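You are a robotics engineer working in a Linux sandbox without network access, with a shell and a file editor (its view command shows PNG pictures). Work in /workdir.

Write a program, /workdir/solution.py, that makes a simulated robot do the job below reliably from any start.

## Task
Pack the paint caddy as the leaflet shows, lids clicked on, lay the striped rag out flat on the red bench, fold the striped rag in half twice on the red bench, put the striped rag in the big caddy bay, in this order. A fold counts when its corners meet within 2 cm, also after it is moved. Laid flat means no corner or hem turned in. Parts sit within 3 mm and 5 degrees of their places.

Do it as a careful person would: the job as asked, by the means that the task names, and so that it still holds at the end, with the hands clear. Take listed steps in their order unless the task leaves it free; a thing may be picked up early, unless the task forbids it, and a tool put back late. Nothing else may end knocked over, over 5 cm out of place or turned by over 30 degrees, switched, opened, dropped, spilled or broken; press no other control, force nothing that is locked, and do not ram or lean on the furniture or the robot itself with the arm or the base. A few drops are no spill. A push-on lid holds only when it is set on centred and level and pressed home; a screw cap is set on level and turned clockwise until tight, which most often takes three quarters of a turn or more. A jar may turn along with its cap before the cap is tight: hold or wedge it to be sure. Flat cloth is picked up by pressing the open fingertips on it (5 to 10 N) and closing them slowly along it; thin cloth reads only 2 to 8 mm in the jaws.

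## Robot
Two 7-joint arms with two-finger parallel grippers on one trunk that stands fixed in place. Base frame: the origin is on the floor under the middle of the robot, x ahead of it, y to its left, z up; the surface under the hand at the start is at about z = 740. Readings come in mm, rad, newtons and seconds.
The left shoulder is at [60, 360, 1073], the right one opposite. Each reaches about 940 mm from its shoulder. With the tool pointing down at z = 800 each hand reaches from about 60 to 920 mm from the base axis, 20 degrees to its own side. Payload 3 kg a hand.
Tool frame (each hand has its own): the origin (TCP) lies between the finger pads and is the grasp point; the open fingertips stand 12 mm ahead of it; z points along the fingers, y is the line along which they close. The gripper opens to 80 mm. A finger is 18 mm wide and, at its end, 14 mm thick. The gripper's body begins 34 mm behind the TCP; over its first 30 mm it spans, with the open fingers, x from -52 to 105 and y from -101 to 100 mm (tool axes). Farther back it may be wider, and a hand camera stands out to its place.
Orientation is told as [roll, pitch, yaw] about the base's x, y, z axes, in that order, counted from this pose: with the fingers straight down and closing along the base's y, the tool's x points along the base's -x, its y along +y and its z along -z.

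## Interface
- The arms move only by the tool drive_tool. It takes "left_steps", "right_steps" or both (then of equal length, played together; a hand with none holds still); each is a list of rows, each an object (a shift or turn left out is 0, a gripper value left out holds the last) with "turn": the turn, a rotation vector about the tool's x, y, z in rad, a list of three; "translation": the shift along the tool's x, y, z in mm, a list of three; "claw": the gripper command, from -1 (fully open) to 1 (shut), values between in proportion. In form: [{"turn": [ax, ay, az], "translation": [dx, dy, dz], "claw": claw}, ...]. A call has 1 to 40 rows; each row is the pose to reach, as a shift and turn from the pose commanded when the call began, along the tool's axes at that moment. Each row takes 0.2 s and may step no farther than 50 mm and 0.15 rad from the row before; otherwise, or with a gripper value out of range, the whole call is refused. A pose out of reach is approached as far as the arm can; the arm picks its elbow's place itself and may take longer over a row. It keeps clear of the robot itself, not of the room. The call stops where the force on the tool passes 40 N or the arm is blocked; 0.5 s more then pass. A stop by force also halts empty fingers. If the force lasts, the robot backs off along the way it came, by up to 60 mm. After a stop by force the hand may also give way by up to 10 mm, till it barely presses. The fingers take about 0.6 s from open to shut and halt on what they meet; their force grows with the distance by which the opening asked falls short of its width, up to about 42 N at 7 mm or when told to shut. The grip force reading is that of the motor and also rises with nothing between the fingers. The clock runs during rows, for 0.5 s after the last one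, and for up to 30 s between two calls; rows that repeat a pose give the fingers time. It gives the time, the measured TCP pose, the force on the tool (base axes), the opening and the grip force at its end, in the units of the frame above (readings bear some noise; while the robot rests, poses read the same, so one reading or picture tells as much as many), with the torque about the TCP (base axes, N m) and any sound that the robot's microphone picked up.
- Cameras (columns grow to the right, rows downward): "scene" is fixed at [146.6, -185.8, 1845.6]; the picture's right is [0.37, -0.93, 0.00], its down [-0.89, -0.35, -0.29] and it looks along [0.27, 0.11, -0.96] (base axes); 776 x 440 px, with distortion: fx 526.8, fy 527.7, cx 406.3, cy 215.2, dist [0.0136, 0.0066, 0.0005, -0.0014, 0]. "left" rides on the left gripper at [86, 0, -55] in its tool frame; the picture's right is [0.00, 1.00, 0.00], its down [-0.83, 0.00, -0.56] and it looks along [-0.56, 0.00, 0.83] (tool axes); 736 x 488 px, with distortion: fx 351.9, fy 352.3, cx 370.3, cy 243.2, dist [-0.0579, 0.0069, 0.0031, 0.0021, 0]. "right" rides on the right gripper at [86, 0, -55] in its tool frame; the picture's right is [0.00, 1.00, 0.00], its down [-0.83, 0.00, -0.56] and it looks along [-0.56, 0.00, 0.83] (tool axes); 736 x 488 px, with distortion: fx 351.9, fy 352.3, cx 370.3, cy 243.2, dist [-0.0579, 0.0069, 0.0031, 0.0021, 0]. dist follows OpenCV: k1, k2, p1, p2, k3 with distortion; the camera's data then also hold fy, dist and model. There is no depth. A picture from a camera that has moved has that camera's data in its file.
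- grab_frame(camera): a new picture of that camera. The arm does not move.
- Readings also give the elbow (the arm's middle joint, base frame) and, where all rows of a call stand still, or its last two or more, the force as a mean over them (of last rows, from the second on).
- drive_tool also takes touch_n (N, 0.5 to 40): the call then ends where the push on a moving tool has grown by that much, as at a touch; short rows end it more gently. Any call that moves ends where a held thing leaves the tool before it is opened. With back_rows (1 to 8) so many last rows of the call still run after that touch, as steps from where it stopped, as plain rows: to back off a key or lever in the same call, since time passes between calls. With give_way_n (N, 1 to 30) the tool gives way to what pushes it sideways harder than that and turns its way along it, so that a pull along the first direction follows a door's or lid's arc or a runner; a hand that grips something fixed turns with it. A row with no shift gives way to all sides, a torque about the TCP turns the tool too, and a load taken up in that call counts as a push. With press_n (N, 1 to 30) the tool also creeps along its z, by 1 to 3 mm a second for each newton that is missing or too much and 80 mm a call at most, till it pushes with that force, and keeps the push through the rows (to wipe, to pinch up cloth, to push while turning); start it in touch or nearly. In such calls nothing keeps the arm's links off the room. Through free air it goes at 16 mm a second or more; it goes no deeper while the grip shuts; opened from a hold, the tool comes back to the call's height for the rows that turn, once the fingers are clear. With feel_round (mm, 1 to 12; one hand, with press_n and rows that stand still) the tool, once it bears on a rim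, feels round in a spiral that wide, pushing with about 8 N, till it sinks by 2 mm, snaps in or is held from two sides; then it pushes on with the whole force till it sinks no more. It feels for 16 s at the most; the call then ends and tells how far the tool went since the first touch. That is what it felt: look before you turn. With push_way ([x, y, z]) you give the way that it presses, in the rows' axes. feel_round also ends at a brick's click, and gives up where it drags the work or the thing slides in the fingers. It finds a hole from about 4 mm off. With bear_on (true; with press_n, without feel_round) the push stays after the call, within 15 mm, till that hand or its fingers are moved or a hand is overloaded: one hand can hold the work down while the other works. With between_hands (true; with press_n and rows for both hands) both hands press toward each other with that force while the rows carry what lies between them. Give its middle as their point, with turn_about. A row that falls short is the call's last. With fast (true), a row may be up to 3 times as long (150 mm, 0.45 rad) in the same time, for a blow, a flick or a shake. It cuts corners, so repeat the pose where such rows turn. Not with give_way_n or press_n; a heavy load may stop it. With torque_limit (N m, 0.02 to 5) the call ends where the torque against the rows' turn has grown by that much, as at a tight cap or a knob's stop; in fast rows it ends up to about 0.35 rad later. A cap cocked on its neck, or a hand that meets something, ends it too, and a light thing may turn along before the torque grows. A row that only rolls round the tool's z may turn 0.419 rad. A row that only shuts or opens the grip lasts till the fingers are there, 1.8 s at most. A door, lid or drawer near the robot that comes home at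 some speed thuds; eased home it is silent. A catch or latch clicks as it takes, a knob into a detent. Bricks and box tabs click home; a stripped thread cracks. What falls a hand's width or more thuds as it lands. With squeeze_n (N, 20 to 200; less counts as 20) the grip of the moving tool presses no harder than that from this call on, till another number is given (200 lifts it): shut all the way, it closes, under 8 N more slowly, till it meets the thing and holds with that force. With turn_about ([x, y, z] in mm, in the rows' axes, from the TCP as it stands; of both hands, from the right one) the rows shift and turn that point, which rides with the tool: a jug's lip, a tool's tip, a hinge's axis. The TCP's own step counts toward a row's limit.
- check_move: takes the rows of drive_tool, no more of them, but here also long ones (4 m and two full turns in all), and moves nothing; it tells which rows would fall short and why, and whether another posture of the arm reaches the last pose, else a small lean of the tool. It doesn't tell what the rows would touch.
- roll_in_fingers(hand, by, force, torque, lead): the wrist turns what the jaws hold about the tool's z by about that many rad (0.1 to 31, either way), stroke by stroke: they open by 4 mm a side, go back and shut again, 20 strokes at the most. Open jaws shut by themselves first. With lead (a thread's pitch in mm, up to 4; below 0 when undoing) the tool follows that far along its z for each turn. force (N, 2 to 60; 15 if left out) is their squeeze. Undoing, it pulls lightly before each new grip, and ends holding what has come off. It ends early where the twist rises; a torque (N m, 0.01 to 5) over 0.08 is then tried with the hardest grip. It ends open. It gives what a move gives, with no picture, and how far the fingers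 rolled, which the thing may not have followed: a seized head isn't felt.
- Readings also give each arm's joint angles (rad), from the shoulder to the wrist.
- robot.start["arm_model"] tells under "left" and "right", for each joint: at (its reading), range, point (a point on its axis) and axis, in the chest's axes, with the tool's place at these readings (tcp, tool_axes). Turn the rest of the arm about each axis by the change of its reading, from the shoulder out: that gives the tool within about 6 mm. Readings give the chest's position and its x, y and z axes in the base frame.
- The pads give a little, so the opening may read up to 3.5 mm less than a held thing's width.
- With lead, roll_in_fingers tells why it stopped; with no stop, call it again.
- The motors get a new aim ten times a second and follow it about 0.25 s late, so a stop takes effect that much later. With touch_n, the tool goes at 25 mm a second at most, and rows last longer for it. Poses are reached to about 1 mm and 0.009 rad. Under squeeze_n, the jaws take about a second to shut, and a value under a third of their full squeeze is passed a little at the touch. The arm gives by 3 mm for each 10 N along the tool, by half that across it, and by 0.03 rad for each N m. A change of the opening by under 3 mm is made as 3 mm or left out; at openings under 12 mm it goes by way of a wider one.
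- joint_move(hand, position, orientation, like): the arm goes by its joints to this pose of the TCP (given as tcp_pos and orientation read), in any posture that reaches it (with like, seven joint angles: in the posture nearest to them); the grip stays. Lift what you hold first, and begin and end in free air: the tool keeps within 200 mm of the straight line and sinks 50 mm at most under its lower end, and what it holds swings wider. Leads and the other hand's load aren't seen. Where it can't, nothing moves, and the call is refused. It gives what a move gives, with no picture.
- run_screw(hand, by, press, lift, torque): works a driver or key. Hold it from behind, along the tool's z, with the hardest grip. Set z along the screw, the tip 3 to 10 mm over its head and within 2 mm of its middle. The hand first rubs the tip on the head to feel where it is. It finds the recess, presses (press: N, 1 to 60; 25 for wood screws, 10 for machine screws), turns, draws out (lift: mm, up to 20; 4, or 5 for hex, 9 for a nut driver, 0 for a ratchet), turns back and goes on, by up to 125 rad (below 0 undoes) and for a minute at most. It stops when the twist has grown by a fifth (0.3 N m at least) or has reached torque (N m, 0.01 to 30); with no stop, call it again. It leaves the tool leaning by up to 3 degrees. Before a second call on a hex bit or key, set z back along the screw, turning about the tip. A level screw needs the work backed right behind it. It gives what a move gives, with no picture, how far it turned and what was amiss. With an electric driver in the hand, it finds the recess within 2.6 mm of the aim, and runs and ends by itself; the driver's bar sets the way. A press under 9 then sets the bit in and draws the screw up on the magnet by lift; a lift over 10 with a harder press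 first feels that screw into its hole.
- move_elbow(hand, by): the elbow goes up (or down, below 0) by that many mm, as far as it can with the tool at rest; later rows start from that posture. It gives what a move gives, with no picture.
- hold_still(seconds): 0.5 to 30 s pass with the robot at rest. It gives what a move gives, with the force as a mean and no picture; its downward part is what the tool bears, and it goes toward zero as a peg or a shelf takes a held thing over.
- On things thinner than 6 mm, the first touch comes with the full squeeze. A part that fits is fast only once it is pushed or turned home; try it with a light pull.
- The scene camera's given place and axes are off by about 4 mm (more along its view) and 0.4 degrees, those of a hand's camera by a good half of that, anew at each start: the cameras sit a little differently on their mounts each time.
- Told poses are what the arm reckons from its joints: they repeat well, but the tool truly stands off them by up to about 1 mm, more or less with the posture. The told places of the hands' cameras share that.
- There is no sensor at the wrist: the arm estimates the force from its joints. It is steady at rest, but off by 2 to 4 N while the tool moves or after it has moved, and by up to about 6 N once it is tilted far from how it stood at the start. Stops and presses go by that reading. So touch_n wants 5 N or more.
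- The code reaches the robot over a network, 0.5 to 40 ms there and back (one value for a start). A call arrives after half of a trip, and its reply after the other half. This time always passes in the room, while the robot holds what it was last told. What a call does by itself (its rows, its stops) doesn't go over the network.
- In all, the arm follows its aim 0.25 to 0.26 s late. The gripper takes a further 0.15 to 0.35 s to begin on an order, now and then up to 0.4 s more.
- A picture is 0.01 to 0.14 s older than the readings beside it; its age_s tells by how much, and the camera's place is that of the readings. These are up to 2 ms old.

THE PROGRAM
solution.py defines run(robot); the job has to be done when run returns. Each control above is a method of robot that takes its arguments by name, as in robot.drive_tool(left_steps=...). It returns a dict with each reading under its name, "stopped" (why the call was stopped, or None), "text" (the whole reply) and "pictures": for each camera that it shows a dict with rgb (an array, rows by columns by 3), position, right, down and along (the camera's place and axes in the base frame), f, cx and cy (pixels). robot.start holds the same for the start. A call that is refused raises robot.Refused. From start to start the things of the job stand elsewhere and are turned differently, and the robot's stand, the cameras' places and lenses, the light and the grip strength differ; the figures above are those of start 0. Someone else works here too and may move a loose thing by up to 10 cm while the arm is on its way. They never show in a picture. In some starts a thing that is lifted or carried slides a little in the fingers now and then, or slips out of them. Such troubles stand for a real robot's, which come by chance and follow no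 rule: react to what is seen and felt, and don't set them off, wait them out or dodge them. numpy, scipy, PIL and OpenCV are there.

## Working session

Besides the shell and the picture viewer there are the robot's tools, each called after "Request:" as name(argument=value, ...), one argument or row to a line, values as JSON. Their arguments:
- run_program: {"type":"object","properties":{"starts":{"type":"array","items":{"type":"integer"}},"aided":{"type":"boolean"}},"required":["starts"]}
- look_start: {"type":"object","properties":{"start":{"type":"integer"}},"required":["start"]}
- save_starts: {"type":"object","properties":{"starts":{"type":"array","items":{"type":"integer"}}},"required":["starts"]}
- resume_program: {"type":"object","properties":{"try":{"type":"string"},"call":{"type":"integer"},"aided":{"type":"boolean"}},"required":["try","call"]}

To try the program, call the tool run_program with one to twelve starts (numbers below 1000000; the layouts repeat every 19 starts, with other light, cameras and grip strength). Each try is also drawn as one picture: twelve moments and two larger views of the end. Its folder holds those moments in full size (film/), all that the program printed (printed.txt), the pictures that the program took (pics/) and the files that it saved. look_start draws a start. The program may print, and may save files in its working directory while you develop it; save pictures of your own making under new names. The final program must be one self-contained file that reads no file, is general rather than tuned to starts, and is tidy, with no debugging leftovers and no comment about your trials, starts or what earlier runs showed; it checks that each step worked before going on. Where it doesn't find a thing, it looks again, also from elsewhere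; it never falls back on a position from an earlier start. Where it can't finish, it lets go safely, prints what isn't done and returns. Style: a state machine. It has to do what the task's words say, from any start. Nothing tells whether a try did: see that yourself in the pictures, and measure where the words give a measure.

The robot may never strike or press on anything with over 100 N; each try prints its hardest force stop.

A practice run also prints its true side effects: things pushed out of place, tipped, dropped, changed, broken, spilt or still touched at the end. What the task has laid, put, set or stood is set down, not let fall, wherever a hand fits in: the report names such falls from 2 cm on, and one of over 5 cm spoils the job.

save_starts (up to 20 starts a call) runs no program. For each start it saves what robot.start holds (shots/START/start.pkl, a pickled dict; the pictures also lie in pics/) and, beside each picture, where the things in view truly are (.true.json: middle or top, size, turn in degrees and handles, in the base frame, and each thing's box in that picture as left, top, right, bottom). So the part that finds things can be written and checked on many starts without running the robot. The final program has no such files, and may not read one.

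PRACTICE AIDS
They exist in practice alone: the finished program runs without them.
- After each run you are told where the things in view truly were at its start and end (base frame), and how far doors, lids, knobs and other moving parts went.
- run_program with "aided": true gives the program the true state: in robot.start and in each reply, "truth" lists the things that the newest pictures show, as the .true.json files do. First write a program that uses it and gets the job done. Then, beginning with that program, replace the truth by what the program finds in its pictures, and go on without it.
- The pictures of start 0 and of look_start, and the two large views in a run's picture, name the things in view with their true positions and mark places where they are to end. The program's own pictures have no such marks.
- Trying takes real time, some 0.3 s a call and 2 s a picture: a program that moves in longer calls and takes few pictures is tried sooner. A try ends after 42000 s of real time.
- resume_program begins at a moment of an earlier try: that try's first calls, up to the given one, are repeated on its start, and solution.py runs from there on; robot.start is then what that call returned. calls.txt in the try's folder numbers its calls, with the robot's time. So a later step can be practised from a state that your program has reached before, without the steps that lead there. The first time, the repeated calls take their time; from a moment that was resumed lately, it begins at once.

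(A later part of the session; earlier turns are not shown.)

```bash
cd /workdir; cat parts/50_rag.py
```

```text
# ---------------------------------------------------------------- handling the rag
# Work with both hands is planned in a frame that has the left hand on its +y side. A lane is such a frame on
# free bench; a path lists (distance still to go along its x, height of the hands, roll of the hands).

PINCH_Z, CLEAR_Z = BENCH_Z + 19, BENCH_Z + 290
PINCH_FORCE, HEM_OPENING = 8.0, 40.0
TRAIL_PATH = [(550, 1255, 0), (490, 1230, 0), (90, 830, 0), (0, 800, 0)]
SPAN_PATH = [(300, 1020, 0), (280, 990, 0), (80, 800, 0), (0, 765, 0)]
# The cloth keeps a sharp bend, so the hands let a hem go while they still hold it up, rolled in line with it.
HEM_Z, HEM_ROLL = BENCH_Z + 56, 0.6
HEM_EXIT = (-26, HEM_Z + 60, HEM_ROLL)
# Into the bay: (y in the caddy's frame, height, roll of the hand).
STOW_PATH = [(289, 762, 0.0), (239, 790, -0.25), (184, 815, -0.45), (114, 815, -0.45), (60, 790, -0.25),
             (12, 774, -0.3)]
SPREAD_PATH = [(330, BENCH_Z + 305, 0), (285, BENCH_Z + 275, 0), (90, HEM_Z + 20, 0.3), (10, HEM_Z, HEM_ROLL)]
# By the number of folds made: the least and the most that the outline's sides may measure along x and y.
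NEAT_SIZES = np.array([[(416, 278), (446, 306)], [(283, 206), (309, 228)], [(138, 205), (166, 232)]])
# For either fold: the fingers' distance from the sides, the hands' tilts to try, and the aim's offset.
FOLD_INSETS, FOLD_TILTS, FOLD_OFFSETS = (32.0, 25.0), ((0.02, 0.04), (0.045, 0.06, 0.08)), ((6.0, -9.0), (-3.0, 0.0))
FOLD_OPENING, FOLD_HOLD = 46.0, 36.0
STOW_HOLD, STOW_OPENING, STOW_TILT = 30.0, 44.0, 0.09


def first_of(choices):
    return next(filter(None, choices), {})


def pair(gap, lean=0.0):
    """Both hands back to back on a frame's y axis, closing along its x."""
    return {hand: (np.array([0, SIDE[hand] * gap / 2, 0]), attitude(-SIDE[hand] * math.pi / 2, -lean)) for hand in HANDS}


def alone(hand, roll=0.0):
    """One hand at a frame's origin, closing along its y."""
    return {hand: (np.zeros(3), attitude(0.0, 0.0, roll))}


def shifted(poses, frame, shift):
    """Poses of hands, given in a frame and shifted in it, in the base frame."""
    return {hand: (placed(frame, place + shift), turned(UP * frame[2]) @ axes) for hand, (place, axes) in poses.items()}


def leeway(place):
    """How far a hand may lean to gain reach; the higher it is, the farther."""
    return np.interp(place[2] - BENCH_Z, (28, 38, 55, 190, 310, 400), (0.0, 0.2, 0.3, 0.45, 0.55, 0.95))


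def eased(hand, place, axes):
    """Above the bench, a hand leans away from its shoulder, or toward it, if it needs to for its reach."""
    hinge = unit(np.cross(place - SHOULDER[hand], UP))
    for _ in range(round(leeway(place) / 0.025)):
        span = stretch(hand, place, axes)
        axes = turned(0.025 * np.sign(span - np.clip(span, WRIST_NEAR + 10, WRIST_FAR - 10)) * hinge) @ axes
    return place, axes


def tilted(poses, inward, angle):
    """Poses at an edge of the cloth, rolled so that the outer finger, which has none under it, nears the bench."""
    return {hand: (place, turned(angle * np.cross(at(inward, 0), UP)) @ axes) for hand, (place, axes) in poses.items()}


def widened(grips, gain):
    return {hand: (place + (0, SIDE[hand] * gain / 2, 0), axes) for hand, (place, axes) in grips.items()}


def along(grips, lane, way, path):
    """The stations of hands that follow a path on a lane, this way along its x."""
    return [shifted({hand: (place, turned([0, way * roll, 0]) @ axes) for hand, (place, axes) in grips.items()},
                    lane, (-way * togo, 0, z)) for togo, z, roll in path]


def fold_path(half):
    """Over a crease and down at a slant, so that the flap hangs straight; only the last bit draws it taut."""
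    slant = [(togo, BENCH_Z + togo - 10, roll) for togo, roll in ((half, 0), (0.62 * half, 0), (56, 0.3))]
    return [(1.5 * half, BENCH_Z + 0.8 * half, 0), *slant, (21, BENCH_Z + 38, 0.5)]


class Folder:
    """The states that lay the rag out flat, fold it twice and put it in the big bay."""

    def __init__(self, site):
        self.site, self.arms = site, site.arms
        self.spot = self.outline = self.corners = self.yaw = None
        self.tips, self.strokes = [], []
        self.way, self.held_at, self.smoothed = 1.0, np.zeros(2), 0
        self.hangs = self.short_hangs = self.misses = self.spreads = self.slides = self.folds = self.done = 0

    # -- looking

    def blanked(self, hand, view):
        """A hand's picture without the caddy, the leaflet and the other arm."""
        self.site.hide_caddy(view)
        self.site.hide_leaflet(view)
        place, axes = self.arms.pose(OTHER[hand])
        hull = place + HAND_HULL @ axes.T
        view.hide(hull)
        view.hide(np.vstack([hull[-4:], hull[-4:] - hull[-4:].mean(axis=0) + self.arms.reading[OTHER[hand] + "_elbow"]]))
        return view

    def see(self, hand, spot, distance):
        """The rag's outline near a spot; where part of it is out of sight, the hand looks again from elsewhere."""
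        views = []
        for yaw in (0.0, 0.6, -0.6):
            target = at(spot + 0.2 * distance * heading(yaw), BENCH_Z)
            views.append(self.blanked(hand, self.site.look_at(hand, target, distance, attitude(yaw, 0.5))))
            self.outline = rag_on_bench(self.site, views)
            spot = self.spot = self.outline.middle
            if self.site.busy or not self.outline.cut.any():
                break
        return self.outline

    # -- planning and moving

    def can_pinch(self, poses):
        points = self.site.obstacles()
        return all(in_reach(hand, place, axes, 4) and clearance(place, axes, 46, points) > 2
                   for hand, (place, axes) in poses.items())

    def pinch_pose(self, hand, spot, yaw, leans=(0.0, 0.15, -0.15, 0.3, -0.3, -0.45)):
        """A hand and its pose for a pinch at a spot, with the first of these leans that will do; else nothing."""
        choices = ({hand: (at(spot, PINCH_Z), attitude(yaw, -lean))} for lean in leans)
        return first_of(filter(self.can_pinch, choices))

    def fold_poses(self, frame, length):
        """Poses for both hands near the ends of an edge that lies on a frame's y axis and faces its x, or None."""
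        poses = {}
        for hand in HANDS:
            spot = placed(frame, (FOLD_OPENING / 2 - FOLD_HOLD, SIDE[hand] * (length / 2 - FOLD_INSETS[self.folds])))
            leans = (0.27, 0.35, 0.15, 0.05) if hand == "right" else (0.2, 0.3) if self.folds else (0.2, 0.1, 0.0)
            poses.update(self.pinch_pose(hand, spot, frame[2] - SIDE[hand] * math.pi / 2, leans))
        return poses if len(poses) == 2 else None

    def lane(self, footprint, stations, later, yaws, spots=None):
        """The cost of the best frame, if any, where a footprint lies free and the hands reach; and that frame.

        Room for the stations of later work, the first of the yaws and a place in line with the bay are preferred.
        """
        site = self.site
        spots = Grid(site.bench, 640, 10.0).xy.reshape(-1, 2) if spots is None else spots
        spots = np.pad(spots[site.room(spots) > 0], ((0, 0), (0, 1)))
        best, least = None, np.inf
        for yaw in yaws:
            turn = np.array([0, 0, yaw])
            covered = spots[:, None, :2] + placed(turn, footprint)
            margins = [site.room(covered).min(axis=1) - 2]
            for hand, (place, axes) in [pose for poses in stations + later for pose in shifted(poses, turn, 0).items()]:
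                span = stretch(hand, spots + place, axes)
                room = site.above_furniture(spots[:, None] + place + HAND_HULL @ axes.T).min(axis=1)
                reach = np.minimum(WRIST_FAR - 4 - span, span - WRIST_NEAR - 15) + 145 * leeway(place)
                margins.append(np.minimum(reach, room - 2))
            cost = np.exp(-np.maximum(margins + 2 * margins[:1], -200) / 20).sum(axis=0) + 0.6 * abs(yaw - yaws[0])
            cost += abs(within(site.caddy, covered.mean(axis=1))[:, 0]) / 500 + 3 * np.less(margins, 0).sum(axis=0)
            cost[np.min(margins[:1 + sum(map(len, stations))], axis=0) < 0] = np.inf
            if cost.min(initial=np.inf) < least:
                best, least = np.array([*spots[cost.argmin(), :2], yaw]), cost.min()
        return least, best

    def follow(self, stations, **options):
        return self.arms.travel({hand: [eased(hand, *poses[hand]) for poses in stations]
                                 for hand in stations[0]}, **options)

    def closing_in(self, frame, gap, lean):
        """Stations high over a frame that take the hands from side by side to close together on its y axis."""
        return [shifted(pair(gap + share * (320 - gap), lean), subframe(frame, 0, 0, -share * frame[2]), (0, 0, CLEAR_Z))
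                for share in (1.0, 0.75, 0.5, 0.25, 0.0)]

    def approach(self, poses, opening):
        routes = {hand: self.site.way(hand, place + 90 * UP, axes) for hand, (place, axes) in poses.items()}
        self.arms.travel(routes, opening=opening)

    def close_in(self, frame, gap, lean, opening):
        stations = self.closing_in(frame, gap, lean)
        self.arms.travel({hand: self.site.way(hand, *pose) for hand, pose in stations[0].items()}, opening=opening)
        self.follow(stations[1:])

    def pinch(self, poses, opening, anchor=(0, 0), check=True):
        """Press the open fingertips on the cloth and close them; a finger on the anchor's side stays where it is."""
        arms = self.arms
        self.follow([shifted(poses, np.zeros(3), 22 * UP)], opening=opening)
        self.follow([poses], touch_n=10)
        arms.jaws(list(poses), [opening] * 3, press_n=PINCH_FORCE)
        gaps = [opening] * 3 + [*np.linspace(opening, 13, int(opening / 6)), 0, 0, 0, 0]
        lagging = [opening, *gaps[:-4], 6, 6, 6]
        self.site.busy += list(poses)
        arms.play({hand: [(arms.aim[hand][0] + at(anchor, 0) * (opening - lag) / 2, axes, gap)
                          for gap, lag in zip(gaps if any(anchor) else gaps[:-2], lagging)]
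                   for hand, (_, axes) in poses.items()}, press_n=PINCH_FORCE)
        if check:
            self.check_hold()

    def holds(self, hand):
        return 0.7 < self.arms.width(hand) < 25

    def check_hold(self):
        for hand in self.site.busy:
            if not self.holds(hand):
                raise Setback(f"the rag is not in the {hand} hand")

    def grips(self, frame):
        """The poses of the hands that hold the rag, in a frame and without their height."""
        return {hand: (at(within(frame, place), 0), turned(-UP * frame[2]) @ axes)
                for hand, (place, axes) in self.arms.aim.items() if hand in self.site.busy}

    def drape(self, frame, ways, path, size, yaws, rise, later=lambda way: [], span=None):
        """Lift the rag off a frame, turn with it to a free lane, and lay it down along that; gives the lane.

        The lane also suits the stations of later work. With a span, the hands draw the held edge taut first.
        """
        arms, hands = self.arms, self.site.busy
        grips = self.grips(frame)
        slack = span - norm(grips["left"][0] - grips["right"][0]) if span else 0.0
        plans = []
        for rank, way in enumerate(ways):
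            footprint = border(size[0] / 2, size[1] / 2, 9) + (way * (20 - size[0] / 2), 0)
            stations = along(widened(grips, slack), np.zeros(3), way, path + ([HEM_EXIT] if span else []))
            cost, lane = self.lane(footprint, stations, later(way), yaws)
            plans.append((cost + 12 * rank, way, lane, footprint))
        _, way, lane, footprint = min(plans, key=lambda plan: plan[0])
        if lane is None:
            raise Setback("there is no room for the rag on the bench")
        self.spot, self.held_at = placed(lane, footprint.mean(axis=0)), lane[:2]
        start = along(grips, lane, way, path)[0]
        before, after = (angles(hands[0], *poses[hands[0]])[0][0] for poses in (arms.aim, start))
        change = subframe(lane, -way * path[0][0], 0) - frame
        change[2] = after - before + wrap(change[2] - after + before)
        self.follow([shifted(grips, frame + share * change, (0, 0, rise + share * (path[0][1] - rise)))
                     for share in np.arange(6) / 6] + [start], speed=180)
        self.check_hold()
        if span:
            grips = widened(grips, self.pull_taut(slack))
        self.follow(along(grips, lane, way, path[1:]), speed=140)
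        self.check_hold()
        return lane

    def pull_taut(self, slack):
        """Draw the hands apart till the edge between them is straight; tells by how much."""
        arms = self.arms
        before = arms.aim["left"][0] - arms.aim["right"][0]

        def spread(by, **options):
            return self.follow([{hand: (place + SIDE[hand] * unit(before) * by / 2, axes)
                                 for hand, (place, axes) in arms.aim.items()}], **options)

        spread(-8)
        if not spread(max(slack, 0) + 42, speed=10, touch_n=5):
            raise Setback("the rag's edge does not come taut")
        spread(-6)
        return max(norm(arms.aim["left"][0] - arms.aim["right"][0]) - norm(before), 0.0)

    def let_go(self, opening=40, exits=((0, 0, 90),), keep=()):
        arms, hands = self.arms, [hand for hand in self.site.busy if hand not in keep]
        self.site.busy = list(keep)
        arms.jaws(hands, [opening])
        self.follow([{hand: (arms.aim[hand][0] + step, arms.aim[hand][1]) for hand in hands} for step in exits], speed=90)

    def set_aside(self):
        """Put the rag down on free bench from the one hand that holds it."""
        place = self.arms.aim[self.site.busy[0]][0]
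        height = max(place[2], BENCH_Z + 240)
        path = [(60, height, 0), (0, BENCH_Z + 45, 0)]
        self.drape(at(place, 0), [-1], path, (260, 400), (0.0, -0.5, 0.5), height)
        self.let_go(JAW)

    # -- seeing how far the work has come

    def read_rag(self):
        """See how the rag lies, and go on from there."""
        site = self.site
        site.clutter = np.zeros((0, 3))
        if self.spot is None:
            if self.hangs and self.part_in_bay() is not None:
                return State.CHECK_BAY
            views = [self.blanked(hand, view) for hand, view in zip(HANDS, site.overview(self.hangs + 1))]
            self.spot = rag_on_bench(site, views).middle
        self.see("left", self.spot, (470, 340, 290)[self.folds])
        site.retreat()
        neat, hems = self.is_neat(), self.outline.hems(self.held_at)
        share = self.outline.area / (RAG_LONG * RAG_SHORT)
        if hems and share > 0.85 and self.smoothed < (1 if neat else 2):
            self.strokes = self.outline.wanting(*hems[0], corners=not self.smoothed)
            return State.SMOOTH_RAG
        if neat:
            self.done = self.folds + 1
            return (State.FOLD_ONCE, State.FOLD_TWICE, State.STOW_RAG)[self.folds]
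        return self.begin_anew(hems)

    def begin_anew(self, hems):
< truncated lines 291-336 >
... way that tip points."""
        for hand in HANDS:
            for tip in tips:
                outward = bearing(-self.outline.inward(tip))
                place = at(tip - depth * heading(outward), PINCH_Z)
                for lean, spin in itertools.product((0.0, -0.15, 0.15, -0.3, 0.3), (-1, -3, 1, 3, -2, 2)):
                    poses = {hand: (place, attitude(outward + spin * math.pi / 4, lean))}
                    if self.can_pinch(poses):
                        return hand, poses, outward
        raise Setback("the rag is out of reach")

    def hang_rag(self):
        """Lift the rag and trail it onto the bench: what hangs lowest, and lies last, is a corner.

        A tip is taken with a narrow pinch, and with a wide one after a miss. Where layers cling together,
        so that the rag hangs short, a narrow pinch well inside takes the top one alone.
        """
        site, arms = self.site, self.arms
        self.hangs, self.spreads = self.hangs + 1, 0
        depth, opening = (85, 40) if self.short_hangs % 3 == 2 else (55, 60) if self.misses % 2 else (19, 40)
        hand, poses, outward = self.tip_grip([*self.tips, *np.roll(self.outline.tips(), -(self.hangs // 3), axis=0)], depth)
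        place, axes = poses[hand]
        site.go(hand, place + 100 * UP, axes, opening=opening)
        self.misses += 1
        self.pinch(poses, opening)
        self.misses = 0
        if hand == "right":
            self.set_aside()
            return State.READ_RAG
        facing = np.clip(wrap(bearing(axes[:, 1]) - outward + 0.8) - 0.8, -2.6, 0.9)
        frame = at(place, bearing(axes[:, 1]) - facing)
        tail = {h: (np.array([-450, 0, PINCH_Z]), attitude(-math.pi / 2 * (h == "left"))) for h in HANDS}
        lane = self.drape(frame, [1], TRAIL_PATH, (500, 200), np.radians([90, 75, 105, 60, 120]), BENCH_Z + 170,
                          lambda way: [tail])
        outline = self.see("right", placed(lane, (-370, 0)), 380)
        self.tips = outline.points[[within(lane, outline.points)[:, 0].argmin()]]
        if norm(self.tips[0] - lane[:2]) > 375:
            self.short_hangs = 0
            return State.SPAN_RAG
        self.short_hangs += 1
        arms.move(hand, at(arms.aim[hand][0], BENCH_Z + 40))
        self.let_go(JAW)
        return State.HANG_RAG

    def span_rag(self):
        """Hold the rag by two opposite corners and lay it down: the other two then point away from the hands."""
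        arms, outline, tip = self.arms, self.outline, self.tips[0]
        axis = unit(arms.aim["left"][0][:2] - tip)
        stripes = outline.stripes(tip + 50 * axis, 70)
        way = math.copysign(1, wrap(bearing(stripes) - bearing(axis), math.pi))
        inward = outline.inward(tip)
        poses = self.pinch_pose("right", tip + 20 * inward, bearing(inward) + way * 0.7)
        if not poses:
            arms.move("left", at(arms.aim["left"][0], BENCH_Z + 40))
            self.let_go(JAW)
            return State.HANG_RAG
        self.approach(poses, 40)
        self.pinch(poses, 40)
        frame = between(arms.aim["right"][0], arms.aim["left"][0])
        ends = [shifted(pair(410), np.array([-way * 110, -side * 75, side * way * 0.58]), UP * PINCH_Z) for side in (1, -1)]
        self.drape(frame, [way], SPAN_PATH, (250, 540), np.radians([0, 12, -12, 24, -24, -36]), BENCH_Z + 200,
                   lambda _: ends)
        self.let_go(60)
        return State.READ_RAG

    def spread_rag(self):
        """Held by the two corners of a long edge, the rag hangs open and can be laid out."""
        def folding(way):
            middle = np.array([way * (20 - RAG_SHORT / 2), 0, 0])
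            return (along(pair(240, 0.1), middle - UP * math.pi / 2, -1, [(200, PINCH_Z, 0)])
                    + along(pair(175, 0.27), middle, -1, [(-160, HEM_Z, HEM_ROLL)]))

        frame = between(self.arms.aim["right"][0], self.arms.aim["left"][0])
        lane = self.drape(frame, [self.way, -self.way], SPREAD_PATH, (RAG_SHORT + 10, RAG_LONG + 90),
                          np.radians([0, 6, -6, 14, 22, 30]), BENCH_Z + 220, folding, RAG_LONG - 34)
        self.let_hem_go(unit(lane[:2] - self.spot))
        self.site.retreat()
        self.smoothed = 0
        return State.READ_RAG

    def let_hem_go(self, way):
        """Open the fingers and draw them from under the hem in this direction, so that it sinks."""
        poses = {hand: self.arms.aim[hand] for hand in self.site.busy}
        self.site.busy = []
        self.arms.jaws(list(poses), [HEM_OPENING])
        self.follow([shifted(poses, np.zeros(3), at(onward * way, rise)) for onward, rise in ((30, 8), (36, 60))], speed=70)

    def smooth_rag(self):
        """Stroke outward over each corner or hem that stands up or is turned over, and press it down."""
        arms, self.smoothed = self.arms, self.smoothed + 1
        for spot, outward in self.strokes:
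            choices = (self.pinch_pose(hand, spot - 10 * outward, yaw) for hand in HANDS for yaw in (0.0, -0.8, 0.8))
            for hand, (place, axes) in first_of(choices).items():
                place = place + UP * (BENCH_Z + 5 - lowest_of_hand(place, axes, 0))
                start = place - at(75 * outward, 0)
                self.site.go(hand, start + 45 * UP, axes, opening=0)
                arms.travel({hand: [(start, axes), (place, axes)]}, speed=90)
                arms.jaws([hand], [0] * 2, press_n=5)
                arms.move(hand, place + 45 * UP)
        return State.READ_RAG

    # -- folding it and putting it away

    def find_again(self, frame, guess, reach):
        """Where the hands' cameras now show the end of the rag that lay on a frame's y axis."""
        views, pattern = [self.site.look(hand) for hand in HANDS], self.outline.pattern(frame, 60)
        for reach, step, cell in ((reach, 2.0, 3.0), (5, 0.4, 1.0)):
            guess, score = match_pattern(views, pattern, BENCH_Z + 3, guess, reach,
                                         guess[2] + np.radians(step * np.arange(-4, 5)), cell)
        if score < 0.35:
            raise Setback("the rag is not where it had been seen")
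        return guess

    def halving_lane(self, target, grips):
        """How far the rag is best drawn along in the first fold, for the sake of both folds; gives its trailing end."""
        middle = np.array([RAG_LONG / 4, 0, math.pi / 2])
        stations = (along(grips, np.zeros(3), -1, [(5, BENCH_Z + 40, 0.5)])
                    + along(pair(165, 0.27), middle, -1, [(130, PINCH_Z, 0), (-150, HEM_Z, HEM_ROLL)]))
        _, lane = self.lane(placed(middle, border(RAG_SHORT / 2, RAG_LONG / 4, 9)), [], stations, target[2:],
                            placed(target, patch(0, 380, 0, 0, 39, 1)))
        return target if lane is None else lane

    def left_behind(self, source):
        """Whether a layer still lies where the loose corners of the lifted edge were."""
        spots = placed(at(self.corners[2], source[2]), [[at(xy, BENCH_Z + 2) for xy in patch(-18, -8, -70, -15, 4, 10)]])
        return (tint(self.site.look("left").colours_at(spots), 1) < 0.55 * tint(BENCH_COLOUR, 1)).mean() > 0.3

    def take_layers(self, poses, source):
        """Pinch an edge and raise it a little; where a layer slips under the fingers, try again with more tilt."""
        inward = -heading(source[2])
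        for tilt in FOLD_TILTS[self.folds]:
            self.pinch(tilted(poses, inward, tilt), FOLD_OPENING, inward, check=False)
            grips, low = self.grips(subframe(source, 3 - FOLD_HOLD, 0)), dict(self.arms.aim)
            self.follow([shifted(low, np.zeros(3), at(20 * inward, 40))], speed=90)
            if all(map(self.holds, HANDS)) and not (self.folds and self.left_behind(source)):
                return grips
            self.follow([shifted(low, np.zeros(3), 5 * UP)], speed=90)
            self.site.busy = []
        raise Setback("the rag's edge is not in both hands")

    def fold_over(self):
        """Take an end of the rag by its corners and lay it on the opposite end."""
        corners, folds = self.corners, self.folds
        source, target = between(corners[1], corners[2]), between(corners[0], corners[3])
        poses = self.fold_poses(source, norm(corners[2] - corners[1]))
        if poses is None:
            return self.begin_anew(self.outline.hems(self.held_at))
        gap, half = norm(poses["left"][0] - poses["right"][0]), norm((source - target)[:2]) / 2
        self.close_in(source, gap, 0.25, FOLD_OPENING)
        grips, path = self.take_layers(poses, source), fold_path(half)
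        lane = target if folds else self.halving_lane(target, grips)
        self.follow(along(grips, target, -1, path[:1]) + along(grips, lane, -1, path[:3]), speed=120)
        self.check_hold()
        lane = self.find_again(target, lane, 45)
        flush = folds * (norm(corners[3] - corners[0]) - norm(corners[2] - corners[1])) / 2
        self.follow(along(grips, subframe(lane, *np.add(FOLD_OFFSETS[folds], (0, flush))), -1, path[3:]), speed=90)
        self.check_hold()
        self.let_hem_go(-heading(lane[2]))
        self.folds, self.yaw = folds + 1, lane[2] if folds else handy(lane[2] + math.pi / 2)
        room = self.site.beside_caddy(placed(lane, patch(half, half, -RAG_SHORT / 2, RAG_SHORT / 2, 1, 5))).min()
        onward = 0.0 if folds else max(102 - room, 0.0)
        self.stroke_hem(lane, grips, FOLD_INSETS[folds], onward)
        self.spot = placed(lane, (half / 2 - onward, 0))
        self.follow(self.closing_in(subframe(lane, 130, 0), gap, 0.25)[::-1])
        self.site.retreat()
        return State.READ_RAG

    def stroke_hem(self, lane, grips, inset, onward):
        """Stroke outward over both corners of a hem that has just been laid down, press them, and draw them on."""
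        arms, height, outer = self.arms, PINCH_Z + 3 * self.folds, widened(grips, 2 * (inset - 16))
        self.follow(along(widened(outer, -30), lane, -1, [(70, height + 55, 0), (70, height, 0)])
                    + along(outer, lane, -1, [(12, height, 0), (12, height - 3, 0)]), speed=70, opening=0)
        arms.jaws(HANDS, [0] * 3, press_n=5)
        if onward:
            self.follow([shifted(arms.aim, np.zeros(3), at(-onward * heading(lane[2]), 0))], speed=60, press_n=5)
        self.follow([shifted(arms.aim, np.zeros(3), 75 * UP)], speed=120)

    def slide(self, hand, ground, start, goal):
        """Press the spread fingertips on the folded rag and slide it from one frame to another."""
        arms = self.arms
        place, axes = shifted(alone(hand), start, UP * (ground + 23))[hand]
        self.site.go(hand, place + 40 * UP, axes, opening=JAW)
        arms.move(hand, place, touch_n=10)
        arms.jaws([hand], [JAW] * 3, press_n=6)
        low = arms.aim[hand][0][2]
        self.follow([shifted(alone(hand), start + share * (goal - start), UP * low) for share in (0.5, 1.0)],
                    speed=60, spin=0.5, press_n=6)
        arms.move(hand, arms.aim[hand][0] + 70 * UP, speed=90)

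    def turn_rag(self):
        """Slide the folded rag round till its crease faces the big bay."""
        goal = subframe(self.site.caddy, 0, STOW_PATH[0][0] + 90, -math.pi / 2)
        self.slide("left", BENCH_Z, subframe(between(*self.corners[1:3]), -RAG_SHORT / 4 - 3, 0), goal)
        self.spot, self.yaw = goal[:2], goal[2]
        return State.READ_RAG

    def take_crease(self, frame):
        inward = heading(frame[2] + math.pi / 2)
        poses = shifted(alone("right"), frame, (0, STOW_HOLD - STOW_OPENING / 2, PINCH_Z + 3))
        self.approach(poses, STOW_OPENING)
        self.pinch(tilted(poses, inward, STOW_TILT), STOW_OPENING, inward)

    def stow_rag(self):
        """Draw the folded rag by its crease over the caddy's side, so that its layers never hang free."""
        site, arms = self.site, self.arms
        frame = subframe(between(self.corners[1], self.corners[2]), 0, 0, math.pi / 2)
        if abs(wrap(frame[2] - site.caddy[2])) > 0.15 or abs(within(site.caddy, frame[:2])[0]) > 25:
            return State.TURN_RAG
        site.find_caddy_from_above()
        self.take_crease(frame)
        place, axes = arms.aim["right"]
        start = within(site.caddy, place)[1]
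        self.follow([{"right": (at(place, STOW_PATH[0][1]), axes)}]
                    + [shifted(alone("right", roll), site.caddy, (0, y, z)) for y, z, roll in STOW_PATH if y < start - 20],
                    speed=70)
        self.check_hold()
        onward = at(heading(site.caddy[2] - math.pi / 2), 0)
        arms.move("right", arms.aim["right"][0] + 4 * onward - 9 * UP, touch_n=8)
        self.slides = 0
        self.let_go(20, [3 * onward + 15 * UP, 10 * onward + 50 * UP])
        return State.CHECK_BAY

    def centre_rag(self):
        """Slide the folded rag off the bay's walls."""
        caddy, corners = self.site.caddy, self.corners
        start = between(corners[1:3].mean(axis=0), corners[[0, 3]].mean(axis=0))
        self.slides += 1
        self.slide("right", CADDY_FLOOR, subframe(start, 0, 8), subframe(caddy, BAY_MIDDLE[0], BAY_MIDDLE[1] + 8))
        return State.CHECK_BAY

    def check_bay(self):
        """The rag has to lie within the bay, folded as it was; else it is taken out to be done again."""
        site = self.site
        middle, self.yaw = self.part_in_bay(), site.caddy[2] - math.pi / 2
        if middle is None:
            raise Setback("the rag is not in the big bay")
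        if self.folds == 2:
            neat = self.is_neat()
            room = (BAY_HALF - abs(within(site.caddy, self.outline.points) - BAY_MIDDLE)).min()
            if -30 < room < 4 and self.slides < 2:
                return State.CENTRE_RAG
            if neat and room > -6:
                self.done = 4
                return State.DONE
        self.done = self.folds = 0
        spot = BAY_MIDDLE + np.clip(within(site.caddy, middle) - BAY_MIDDLE, (-90, 0), (90, 40))
        poses = shifted(alone("right"), site.caddy, at(spot, CADDY_FLOOR + 22))
        self.approach(poses, 60)
        self.pinch(poses, 60)
        self.arms.move("right", self.arms.aim["right"][0] + 300 * UP, speed=120)
        self.set_aside()
        return State.READ_RAG

    def recover(self):
        """After a setback: put the rag down if it is still held, rise clear and look for it anew."""
        site, arms = self.site, self.arms
        keep = [hand for hand in site.busy if self.holds(hand) and arms.place(hand)[2] > BENCH_Z + 70][:1]
        free, site.busy = [hand for hand in site.busy if hand not in keep], keep
        if free:
            arms.jaws(free, [HEM_OPENING])
        site.retreat()
        for hand in keep:
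            try:
                site.go(OTHER[hand], *PARKING[OTHER[hand]])
                self.set_aside()
            except Setback:
                arms.move(hand, at(arms.aim[hand][0], BENCH_Z + 45), touch_n=6)
                self.let_go()
            site.retreat()
        self.spot = None
        return State.READ_RAG
```

```bash
cd /workdir; cat parts/10_motion.py parts/45_cloth.py parts/90_main.py
```

```text
import contextlib
import enum
import itertools
import math

import cv2
import numpy as np
from scipy import ndimage
from scipy.optimize import least_squares
from scipy.spatial.transform import Rotation

HANDS = ("left", "right")
OTHER = {"left": "right", "right": "left"}
SIDE = {"left": 1.0, "right": -1.0}
UP = np.array([0.0, 0.0, 1.0])
FINGERS_DOWN = np.diag([-1.0, 1.0, -1.0])
TIP = 12.0
JAW = 80.0
SHOULDER = {hand: np.array([60.0, 360.0 * SIDE[hand], 1073.0]) for hand in HANDS}
WRIST_NEAR, WRIST_FAR = 235.0, 700.0
HAND_HULL = np.array([(x, side * y, z) for x, y, z in (
    (0, 36, TIP), (0, 56, -15), (-52, 101, -34), (0, 101, -34), (40, 101, -34), (108, 30, -34), (-85, 30, -100),
    (85, 30, -100), (-85, 85, -100), (0, 85, -100), (85, 85, -100), (-85, 85, -150), (85, 85, -150), (-85, 85, -200),
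    (85, 85, -200), (-85, 85, -250), (85, 85, -250)) for side in (-1, 1)])


class Setback(Exception):
    """A step did not work as it should."""


def attitude(yaw=0.0, pitch=0.0, roll=0.0):
    """Tool axes (as columns) for an orientation in the robot's convention."""
    return Rotation.from_euler("xyz", [roll, pitch, yaw]).as_matrix() @ FINGERS_DOWN


def turned(vector):
    return Rotation.from_rotvec(vector).as_matrix()


def turn_between(a, b):
    """Rotation vector, in the axes of a, that takes the axes a to the axes b."""
    return Rotation.from_matrix(a.T @ b).as_rotvec()


def wrap(angle, period=2 * math.pi):
    return (angle + period / 2) % period - period / 2


def heading(angle):
    return np.array([math.cos(angle), math.sin(angle)])


def bearing(vector):
    return math.atan2(vector[1], vector[0])


def norm(vector):
    return float(np.linalg.norm(vector))


def unit(vector):
    return np.asarray(vector, float) / max(norm(vector), 1e-9)


def at(xy, z):
    return np.array([xy[0], xy[1], z], float)


def stretch(hand, place, axes=FINGERS_DOWN):
    """Distance from the shoulder to the wrist with the tool at this pose."""
    arm = np.asarray(place, float) - 207 * axes[:, 2] - SHOULDER[hand]
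    along = arm @ axes[:, 2]
    return np.hypot(along, np.sqrt(np.maximum((arm * arm).sum(axis=-1) - along ** 2, 0)) - 88)


def angles(hand, place, axes):
    """Yaw, pitch and roll of a pose, the yaw wound as the wrist can take it, and the wrist's twist."""
    roll, pitch, yaw = Rotation.from_matrix(axes @ FINGERS_DOWN).as_euler("xyz")
    outward = bearing(place - 207 * axes[:, 2] - SHOULDER[hand])
    twist = wrap(SIDE[hand] * (yaw - outward) + 0.785)
    return np.array([outward + SIDE[hand] * (twist - 0.785), pitch, roll]), twist


def in_reach(hand, place, axes, spare=0.0):
    return (WRIST_NEAR <= stretch(hand, place, axes) <= WRIST_FAR - spare
            and abs(angles(hand, place, axes)[1]) < 2.7)


def clearance(place, axes, opening, points):
    """How far the hand at this pose stays from points that stand on the bench."""
    x, y, z = ((points - place) @ axes).T
    y, half = abs(y), opening / 2
    parts = [(-10, 10, half, half + 16, TIP), (-11, 11, half, half + 28, -15),
             (-52, 40, -1e3, 101, -34), (40, 108, -1e3, 30, -34), (-85, 85, -1e3, 85, -100)]
    return min(np.max([x0 - x, x - x1, y0 - y, y - y1, 2 * (z - front)], axis=0).min()
               for x0, x1, y0, y1, front in parts)


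def lowest_of_hand(place, axes, opening):
    corners = [(x, y * side, z) for side in (-1, 1) for x, y, z in (
        (-9, opening / 2 + 14, TIP), (9, opening / 2 + 14, TIP), (-52, 101, -34), (40, 101, -34), (105, 30, -34))]
    return float((place + np.array(corners) @ axes.T)[:, 2].min())


class Arms:
    """Moves the hands through poses given in the base frame."""

    def __init__(self, robot):
        self.robot = robot
        self.reading = robot.start
        self.aim = {hand: self.pose(hand) for hand in HANDS}
        self.heard = ""
        self.stuck = set()

    def pose(self, hand):
        roll, pitch, yaw = self.reading[hand + "_orientation"]
        return np.array(self.reading[hand + "_tcp_pos"], float), attitude(yaw, pitch, roll)

    def place(self, hand):
        return self.pose(hand)[0]

    def width(self, hand):
        return float(self.reading[hand + "_gripper_width"])

    def force(self, hand):
        return np.array(self.reading[hand + "_contact_force"], float)

    def is_cramped(self, hand):
        joints = self.reading[hand + "_joint angles"]
        return hand in self.stuck or abs(joints[2]) > 1.0 or abs(joints[4]) > 1.4 or joints[5] < 0.1

    def _steps(self, hand, poses):
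        origin, axes = self.aim[hand]
        steps = []
        for place, facing, opening in poses:
            step = {"translation": (axes.T @ (place - origin)).tolist(), "turn": turn_between(axes, facing).tolist()}
            if opening is not None:
                step["claw"] = float(np.clip(1 - 2 * opening / JAW, -1, 1))
            steps.append(step)
        return steps

    def allows(self, hand, route):
        steps = self._steps(hand, [(place, axes, None) for place, axes in route])
        return "short" not in self.robot.check_move(**{hand + "_steps": steps})["text"]

    def play(self, rows, **options):
        """Play rows of (place, axes, opening or None) for each hand; true if a wanted touch ended them."""
        for first in range(0, len(next(iter(rows.values()))), 40):
            part = {hand: poses[first:first + 40] for hand, poses in rows.items()}
            steps = {hand + "_steps": self._steps(hand, poses) for hand, poses in part.items()}
            self.reading = self.robot.drive_tool(**steps, **options)
            stopped, text = self.reading["stopped"], self.reading["text"]
            self.heard += "".join(line for line in text.splitlines() if line.startswith("heard"))
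            missed = 0.0
            for hand, poses in part.items():
                (place, facing, _), (here, axes) = poses[-1], self.pose(hand)
                off = max(norm(here - place), 125 * norm(turn_between(axes, facing)))
                self.aim[hand] = (here, axes) if stopped or off > 5 or "press_n" in options else (place, facing)
                missed = max(missed, off)
            if stopped and "touch_n" in options and "the force on the tool" in stopped:
                return True
            if stopped:
                raise Setback(f"the move was stopped ({stopped})")
            if "out of reach" in text and missed > 6:
                self.stuck |= {hand for hand in part if f"{hand} hand out of reach" in text}
                raise Setback("a hand fell short of its aim")
        return False

    def unwind(self, hand, place, axes):
        """Go to a pose in free air by the joints, ending with the elbow up."""
        (yaw, pitch, roll), twist = angles(hand, place, axes)
        like = [-SIDE[hand] * bearing(place - SHOULDER[hand]), -0.1, 0.0, 2.2, 0.0, 1.0 + pitch, twist - 0.785]
        self.reading = self.robot.joint_move(hand=hand, position=place.tolist(), like=[float(q) for q in like],
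                                             orientation=[float(roll), float(pitch), float(wrap(yaw))])
        self.aim[hand] = self.pose(hand)
        self.stuck.discard(hand)

    def route(self, hand, place, axes, height):
        """Poses that lead up to a height, across, round the shoulder if need be, and down to a pose."""
        start, facing = self.aim[hand]
        first, last = at(start, max(start[2], height)), at(place, max(place[2], height))
        before, after = angles(hand, first, facing)[0], angles(hand, last, axes)[0]
        route = [(first, facing)]
        for share in np.arange(1, 6) / 6:
            via, turn = first + share * (last - first), attitude(*(before + share * (after - before)))
            while stretch(hand, via, turn) < WRIST_NEAR + 10:
                via = via + 5 * unit(at(via - SHOULDER[hand], 0))
            route.append((via, turn))
        return route + [(last, axes), (np.asarray(place, float), axes)]

    def travel(self, routes, speed=240.0, spin=0.7, opening=None, **options):
        """Take hands along routes of (place, axes) together, easing in and out."""
        legs = {}
        for hand, route in routes.items():
            poses = [self.aim[hand]] + [(np.asarray(p, float), a) for p, a in route]
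            times = [max(norm(b[0] - a[0]) / speed, norm(turn_between(a[1], b[1])) / spin, 1e-6)
                     for a, b in zip(poses, poses[1:])]
            legs[hand] = poses, np.concatenate([[0.0], np.cumsum(times)])
        needed = max(times[-1] for _, times in legs.values()) / 0.2
        count = 1
        while True:
            index = np.arange(count)
            pace = np.minimum(1.0, (np.minimum(index, index[::-1]) + 1) * 0.4)
            if pace.sum() >= needed:
                break
            count += 1
        rows = {}
        for hand, (poses, times) in legs.items():
            rows[hand] = []
            gap = opening.get(hand) if isinstance(opening, dict) else opening
            for t in np.cumsum(pace) / pace.sum() * times[-1]:
                k = int(np.clip(np.searchsorted(times, t) - 1, 0, len(poses) - 2))
                share = (t - times[k]) / (times[k + 1] - times[k])
                (p, a), (q, b) = poses[k], poses[k + 1]
                rows[hand].append((p + share * (q - p), a @ turned(share * turn_between(a, b)), gap))
        return self.play(rows, **options)

    def move(self, hand, place, axes=None, **options):
        return self.travel({hand: [(place, self.aim[hand][1] if axes is None else axes)]}, **options)

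    def jaws(self, hands, openings, **options):
        """Step the fingers through these openings with the hands at rest."""
        return self.play({hand: [(*self.aim[hand], gap) for gap in openings] for hand in hands}, **options)


# ---------------------------------------------------------------- seeing the rag

RAG_LONG, RAG_SHORT, STRIPE_PITCH = 429.0, 292.0, 47.2
QUADRANTS = np.array([(-1, -1), (1, -1), (1, 1), (-1, 1)])


def tint(colours, channel):
    """How far red outweighs another channel."""
    return (colours[..., 0] - colours[..., channel]) / (colours[..., 0] + colours[..., channel] + 1e-3)


def handy(yaw):
    """Of a frame's yaw and its opposite, the one at which the hands can work on its y axis without crossing."""
    return wrap(yaw + math.pi / 4, math.pi) - math.pi / 4


class Outline:
    """The rag's shape from above: of the cells that look like cloth, the patch with the most stripes."""

    def __init__(self, grid, cloth, blue, shown):
        blobs, count = ndimage.label(ndimage.binary_opening(cloth & shown, np.ones((2, 2))))
        striped = ndimage.sum_labels(blue & (blobs > 0), blobs, np.arange(count + 1)) * grid.cell ** 2
        if striped.max() < 150:
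            raise Setback("the rag is not to be seen")
        self.grid = grid
        self.mask = ndimage.binary_fill_holes(blobs == striped.argmax())
        self.blue = blue & self.mask
        contours = cv2.findContours(self.mask.astype(np.uint8), cv2.RETR_EXTERNAL, cv2.CHAIN_APPROX_NONE)[0]
        cells = tuple(max(contours, key=len)[:, 0, ::-1].T)
        self.points = grid.xy[cells]
        self.cut = ndimage.binary_dilation(~shown, iterations=3)[cells]
        self.middle = grid.xy[self.mask].mean(axis=0)
        self.area = self.mask.sum() * grid.cell ** 2
        slope_x, slope_y = np.gradient(cv2.GaussianBlur(self.blue.astype(np.float32), (0, 0), 1.5))
        self.grain = (slope_x + 1j * slope_y) ** 2

    def corners(self, yaw=None):
        """Where its four straightened sides meet, in the order of QUADRANTS for a frame at about this yaw.

        Without a yaw, the frame's x runs along the longer sides.
        """
        middle, size, degrees = cv2.minAreaRect(self.points.astype(np.float32))
        turn = math.radians(degrees) + (math.pi / 2 if size[0] < size[1] else 0.0)
        turn = handy(turn) if yaw is None else yaw + wrap(turn - yaw, math.pi / 2)
        lines = []
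        for angle in turn + np.arange(-2, 2) * math.pi / 2:
            out, along = within(np.array([*middle, angle]), self.points).T
            side = (out > out.max() - 30) & (abs(along) < 0.85 * along.max())
            slope, offset = least_squares(lambda line: line[0] * along[side] + line[1] - out[side] if side.any() else 0,
                                          (0.0, out.max() - 3), loss="soft_l1").x
            normal = heading(angle) - np.clip(slope, -0.3, 0.3) * heading(angle + math.pi / 2)
            lines.append([*normal, normal @ middle + offset + self.grid.cell / 2])
        meeting = np.stack([lines, np.roll(lines, -1, axis=0)], axis=1)
        return np.linalg.solve(meeting[..., :2], meeting[..., 2:])[..., 0]

    def gaps(self, spots):
        """How far the outline stays from each of these spots."""
        return np.linalg.norm(self.points - spots[:, None], axis=2).min(axis=1)

    def near(self, spot, reach):
        return np.linalg.norm(self.grid.xy - spot, axis=2) < reach

    def inward(self, tip):
        return unit(self.grid.xy[self.mask & self.near(tip, 45)].mean(axis=0) - tip)

    def tips(self):
        """Where the outline comes to a point, those most like a corner first."""
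        disc = cv2.getStructuringElement(cv2.MORPH_ELLIPSE, (int(22 / self.grid.cell) * 2 + 1,) * 2).astype(np.float32)
        filled = self.grid.read(cv2.filter2D(self.mask.astype(np.float32), -1, disc / disc.sum()), self.points)
        pointed = (filled == ndimage.minimum_filter1d(filled, 31, mode="wrap")) & (filled < 0.47)
        pointed &= ~ndimage.maximum_filter1d(self.cut, 9, mode="wrap")
        merit = np.linalg.norm(self.points - self.middle, axis=1) / 1500 - filled
        return self.points[pointed][np.argsort(-merit[pointed])]

    def stripes(self, spot, reach):
        """The direction of the stripes near a spot; they run along the rag's long sides."""
        return heading(np.angle(self.grain[self.near(spot, reach)].sum()) / 2 + math.pi / 2)

    def hems(self, suspect):
        """The long edges that lie open from tip to tip, the cleanest first, and one at a suspect place later.

        Each is given as its right tip, its left tip, and the way it faces along the x of the frame between them.
        A long edge runs with the stripes beside it; with no hem turned in, it also keeps their spacing.
        """
        found, slopes = [], np.arange(-0.2, 0.201, 0.005)
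        cells, grain, blue = self.grid.xy[self.mask], self.grain[self.mask], self.blue[self.mask]
        for right, left in itertools.combinations(sorted(self.tips(), key=lambda tip: tip @ (0.35, 1)), 2):
            frame, length = between(right, left), norm(left - right)
            way = -math.copysign(1, within(frame, self.middle)[0])
            out, along = (within(frame, cells) * (way, 1)).T
            close, beside = (-65 < out) & (out < 0), blue & (-105 < out) & (out < -12)
            if not -95 < length - RAG_LONG < 25 or (close & blue).sum() * self.grid.cell ** 2 < 500 or not beside.any():
                continue
            parallel = (grain[close].sum() * np.exp(-2j * frame[2])).real / abs(grain[close]).sum()
            waves = np.exp(2j * math.pi * (out[beside] + 3 - slopes[:, None] * along[beside]) / STRIPE_PITCH).mean(axis=1)
            best = abs(waves).argmax()
            astray = max(abs(np.angle(waves[best])) * STRIPE_PITCH / math.pi, abs(slopes[best]) * length)
            cost = astray + abs(length - RAG_LONG) / 4 + 8 * (norm(frame[:2] - suspect) < 80)
            if parallel > 0.75:
                found.append((cost - 40 * abs(waves[best]) - 200 * parallel, right, left, way))
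        return [hem[1:] for hem in sorted(found, key=lambda hem: hem[0])]

    def wanting(self, right, left, way, corners):
        """Bare spots, or corners, that a flat rag with this long edge would reach, each with its outward way."""
        frame = between(right, left)
        along = within(frame, self.points)[:, 1]
        frame = subframe(frame, -way * (RAG_SHORT / 2 - 2), (along.max() + along.min()) / 2)
        rim = np.array([spot for spot in patch(-1, 1, -1, 1, 4, 6) if abs(spot).max() == 1])
        spots = placed(frame, rim * (RAG_SHORT / 2 - 3, RAG_LONG - np.ptp(along) / 2))
        bare = (self.gaps(spots) > 9) & ~self.grid.read(self.mask, spots) | corners & (abs(rim).min(axis=1) == 1)
        return [(spot, heading(frame[2] + bearing(np.trunc(side)))) for spot, side in zip(spots[bare], rim[bare])]

    def pattern(self, frame, reach):
        """A pattern, in this frame, by which to find again the part of the outline near the frame's y axis."""
        local = within(frame, self.grid.xy)
        depth = ndimage.distance_transform_edt(self.mask) + ndimage.distance_transform_edt(~self.mask)
        band = (depth * self.grid.cell < 9) & (abs(local[..., 0]) < reach)
        return [(local[band & self.mask][::7], NOT_BARE, 1.0), (local[band & ~self.mask][::7], votes(BARE), 1.0)]


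def side_lengths(corners):
    """Lengths of the two sides along x, and of the two along y."""
    return np.linalg.norm(np.roll(corners, -1, axis=0) - corners, axis=1).reshape(2, 2).T


def between(right, left):
    """The frame midway between two spots whose y axis runs from the first to the second."""
    return np.array([*(right + left)[:2] / 2, wrap(bearing(left - right) - math.pi / 2)])


def subframe(frame, x, y, yaw=0.0):
    return np.array([*placed(frame, (x, y)), frame[2] + yaw])


def rag_on_bench(site, views):
    grid = Grid(site.bench, 640, 2.0)
    cells = grid.level(BENCH_Z + 3)
    seen = np.array([view.classes_at(cells) for view in views])
    redness = np.array([tint(view.colours_at(cells), 1) for view in views])
    shown = (seen != HIDDEN) & site.on_bench(cells, 8)
    if not np.isin(seen[shown], BARE).any():
        raise Setback("the bench is not to be seen")
    bare = shown & (redness > 0.58 * np.median(redness[shown & np.isin(seen, BARE)]))
    return Outline(grid, ~bare.any(axis=0), (seen == BLUE).any(axis=0), shown.any(axis=0))


def rag_in_bay(site, view):
    grid = Grid(placed(site.caddy, BAY_MIDDLE), 260, 1.5)
    cells = grid.level(CADDY_FLOOR + 5)
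    seen, warmth = view.classes_at(cells), tint(view.colours_at(cells), 2)
    rim = placed(site.caddy, [[at(BAY_MIDDLE + xy, CADDY_TOP) for xy in border(*(BAY_HALF + 3), 20)]])
    shown = (seen != HIDDEN) & (within(site.caddy, grid.xy)[..., 1] > BAY_MIDDLE[1] - BAY_HALF[1] - 10)
    return Outline(grid, warmth < 0.72 * np.median(tint(view.colours_at(rim), 2)), seen == BLUE, shown)


# ---------------------------------------------------------------- the job

RAG_STEPS = ("laid out flat", "folded once", "folded twice", "in the big bay")
MOST_SETBACKS, MOST_STEPS = 24, 160


def run_states(robot, steps, state):
    """Go from state to state till one is reached that is not among these steps."""
    setbacks = 0
    for _ in range(MOST_STEPS):
        if state not in steps:
            return state
        try:
            state = steps[state]()
        except (Setback, robot.Refused) as trouble:
            print(f"Setback in {state.name}: {trouble}")
            setbacks += 1
            state = State.RECOVER if setbacks < MOST_SETBACKS else State.GIVE_UP
    return State.GIVE_UP


def give_up(robot, packer, folder):
    """Put down what is held, take the hands away and tell what is left undone."""
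    for step in (packer.let_go, folder.recover):
        try:
            step()
        except (Setback, robot.Refused) as trouble:
            print(f"Setback while letting go: {trouble}")
    undone = [f"the {title(name)} is not in its place" for name in PARTS if name not in packer.site.packed]
    undone += [f"the rag is not {step}" for step in RAG_STEPS[folder.done:]]
    print("Not done: " + "; ".join(undone) + ".")


def run(robot):
    site = Workplace(robot)
    packer, folder = Packer(site), Folder(site)
    packing = {State.SURVEY: packer.survey, State.CHOOSE: packer.choose, State.SEARCH: packer.search,
               State.NUDGE: packer.nudge, State.PICK: packer.pick, State.SET_DOWN: packer.set_down,
               State.SEAT_POT: packer.seat_pot, State.FIT_LID: packer.fit_lid, State.LAY_BRUSH: packer.lay_brush,
               State.TRIM_BRUSH: packer.trim_brush, State.CHECK_CADDY: packer.check_caddy,
               State.RECOVER: packer.recover}
    folding = {State.READ_RAG: folder.read_rag, State.HANG_RAG: folder.hang_rag, State.SPAN_RAG: folder.span_rag,
               State.SPREAD_RAG: folder.spread_rag, State.SMOOTH_RAG: folder.smooth_rag,
               State.FOLD_ONCE: folder.fold_over, State.FOLD_TWICE: folder.fold_over, State.TURN_RAG: folder.turn_rag,
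               State.STOW_RAG: folder.stow_rag, State.CENTRE_RAG: folder.centre_rag, State.CHECK_BAY: folder.check_bay,
               State.RECOVER: folder.recover}
    state = run_states(robot, packing, State.SURVEY)
    state = run_states(robot, folding, state)
    if state is State.DONE:
        print("Done: the caddy is packed, and the rag lies folded in its big bay.")
    else:
        give_up(robot, packer, folder)
```

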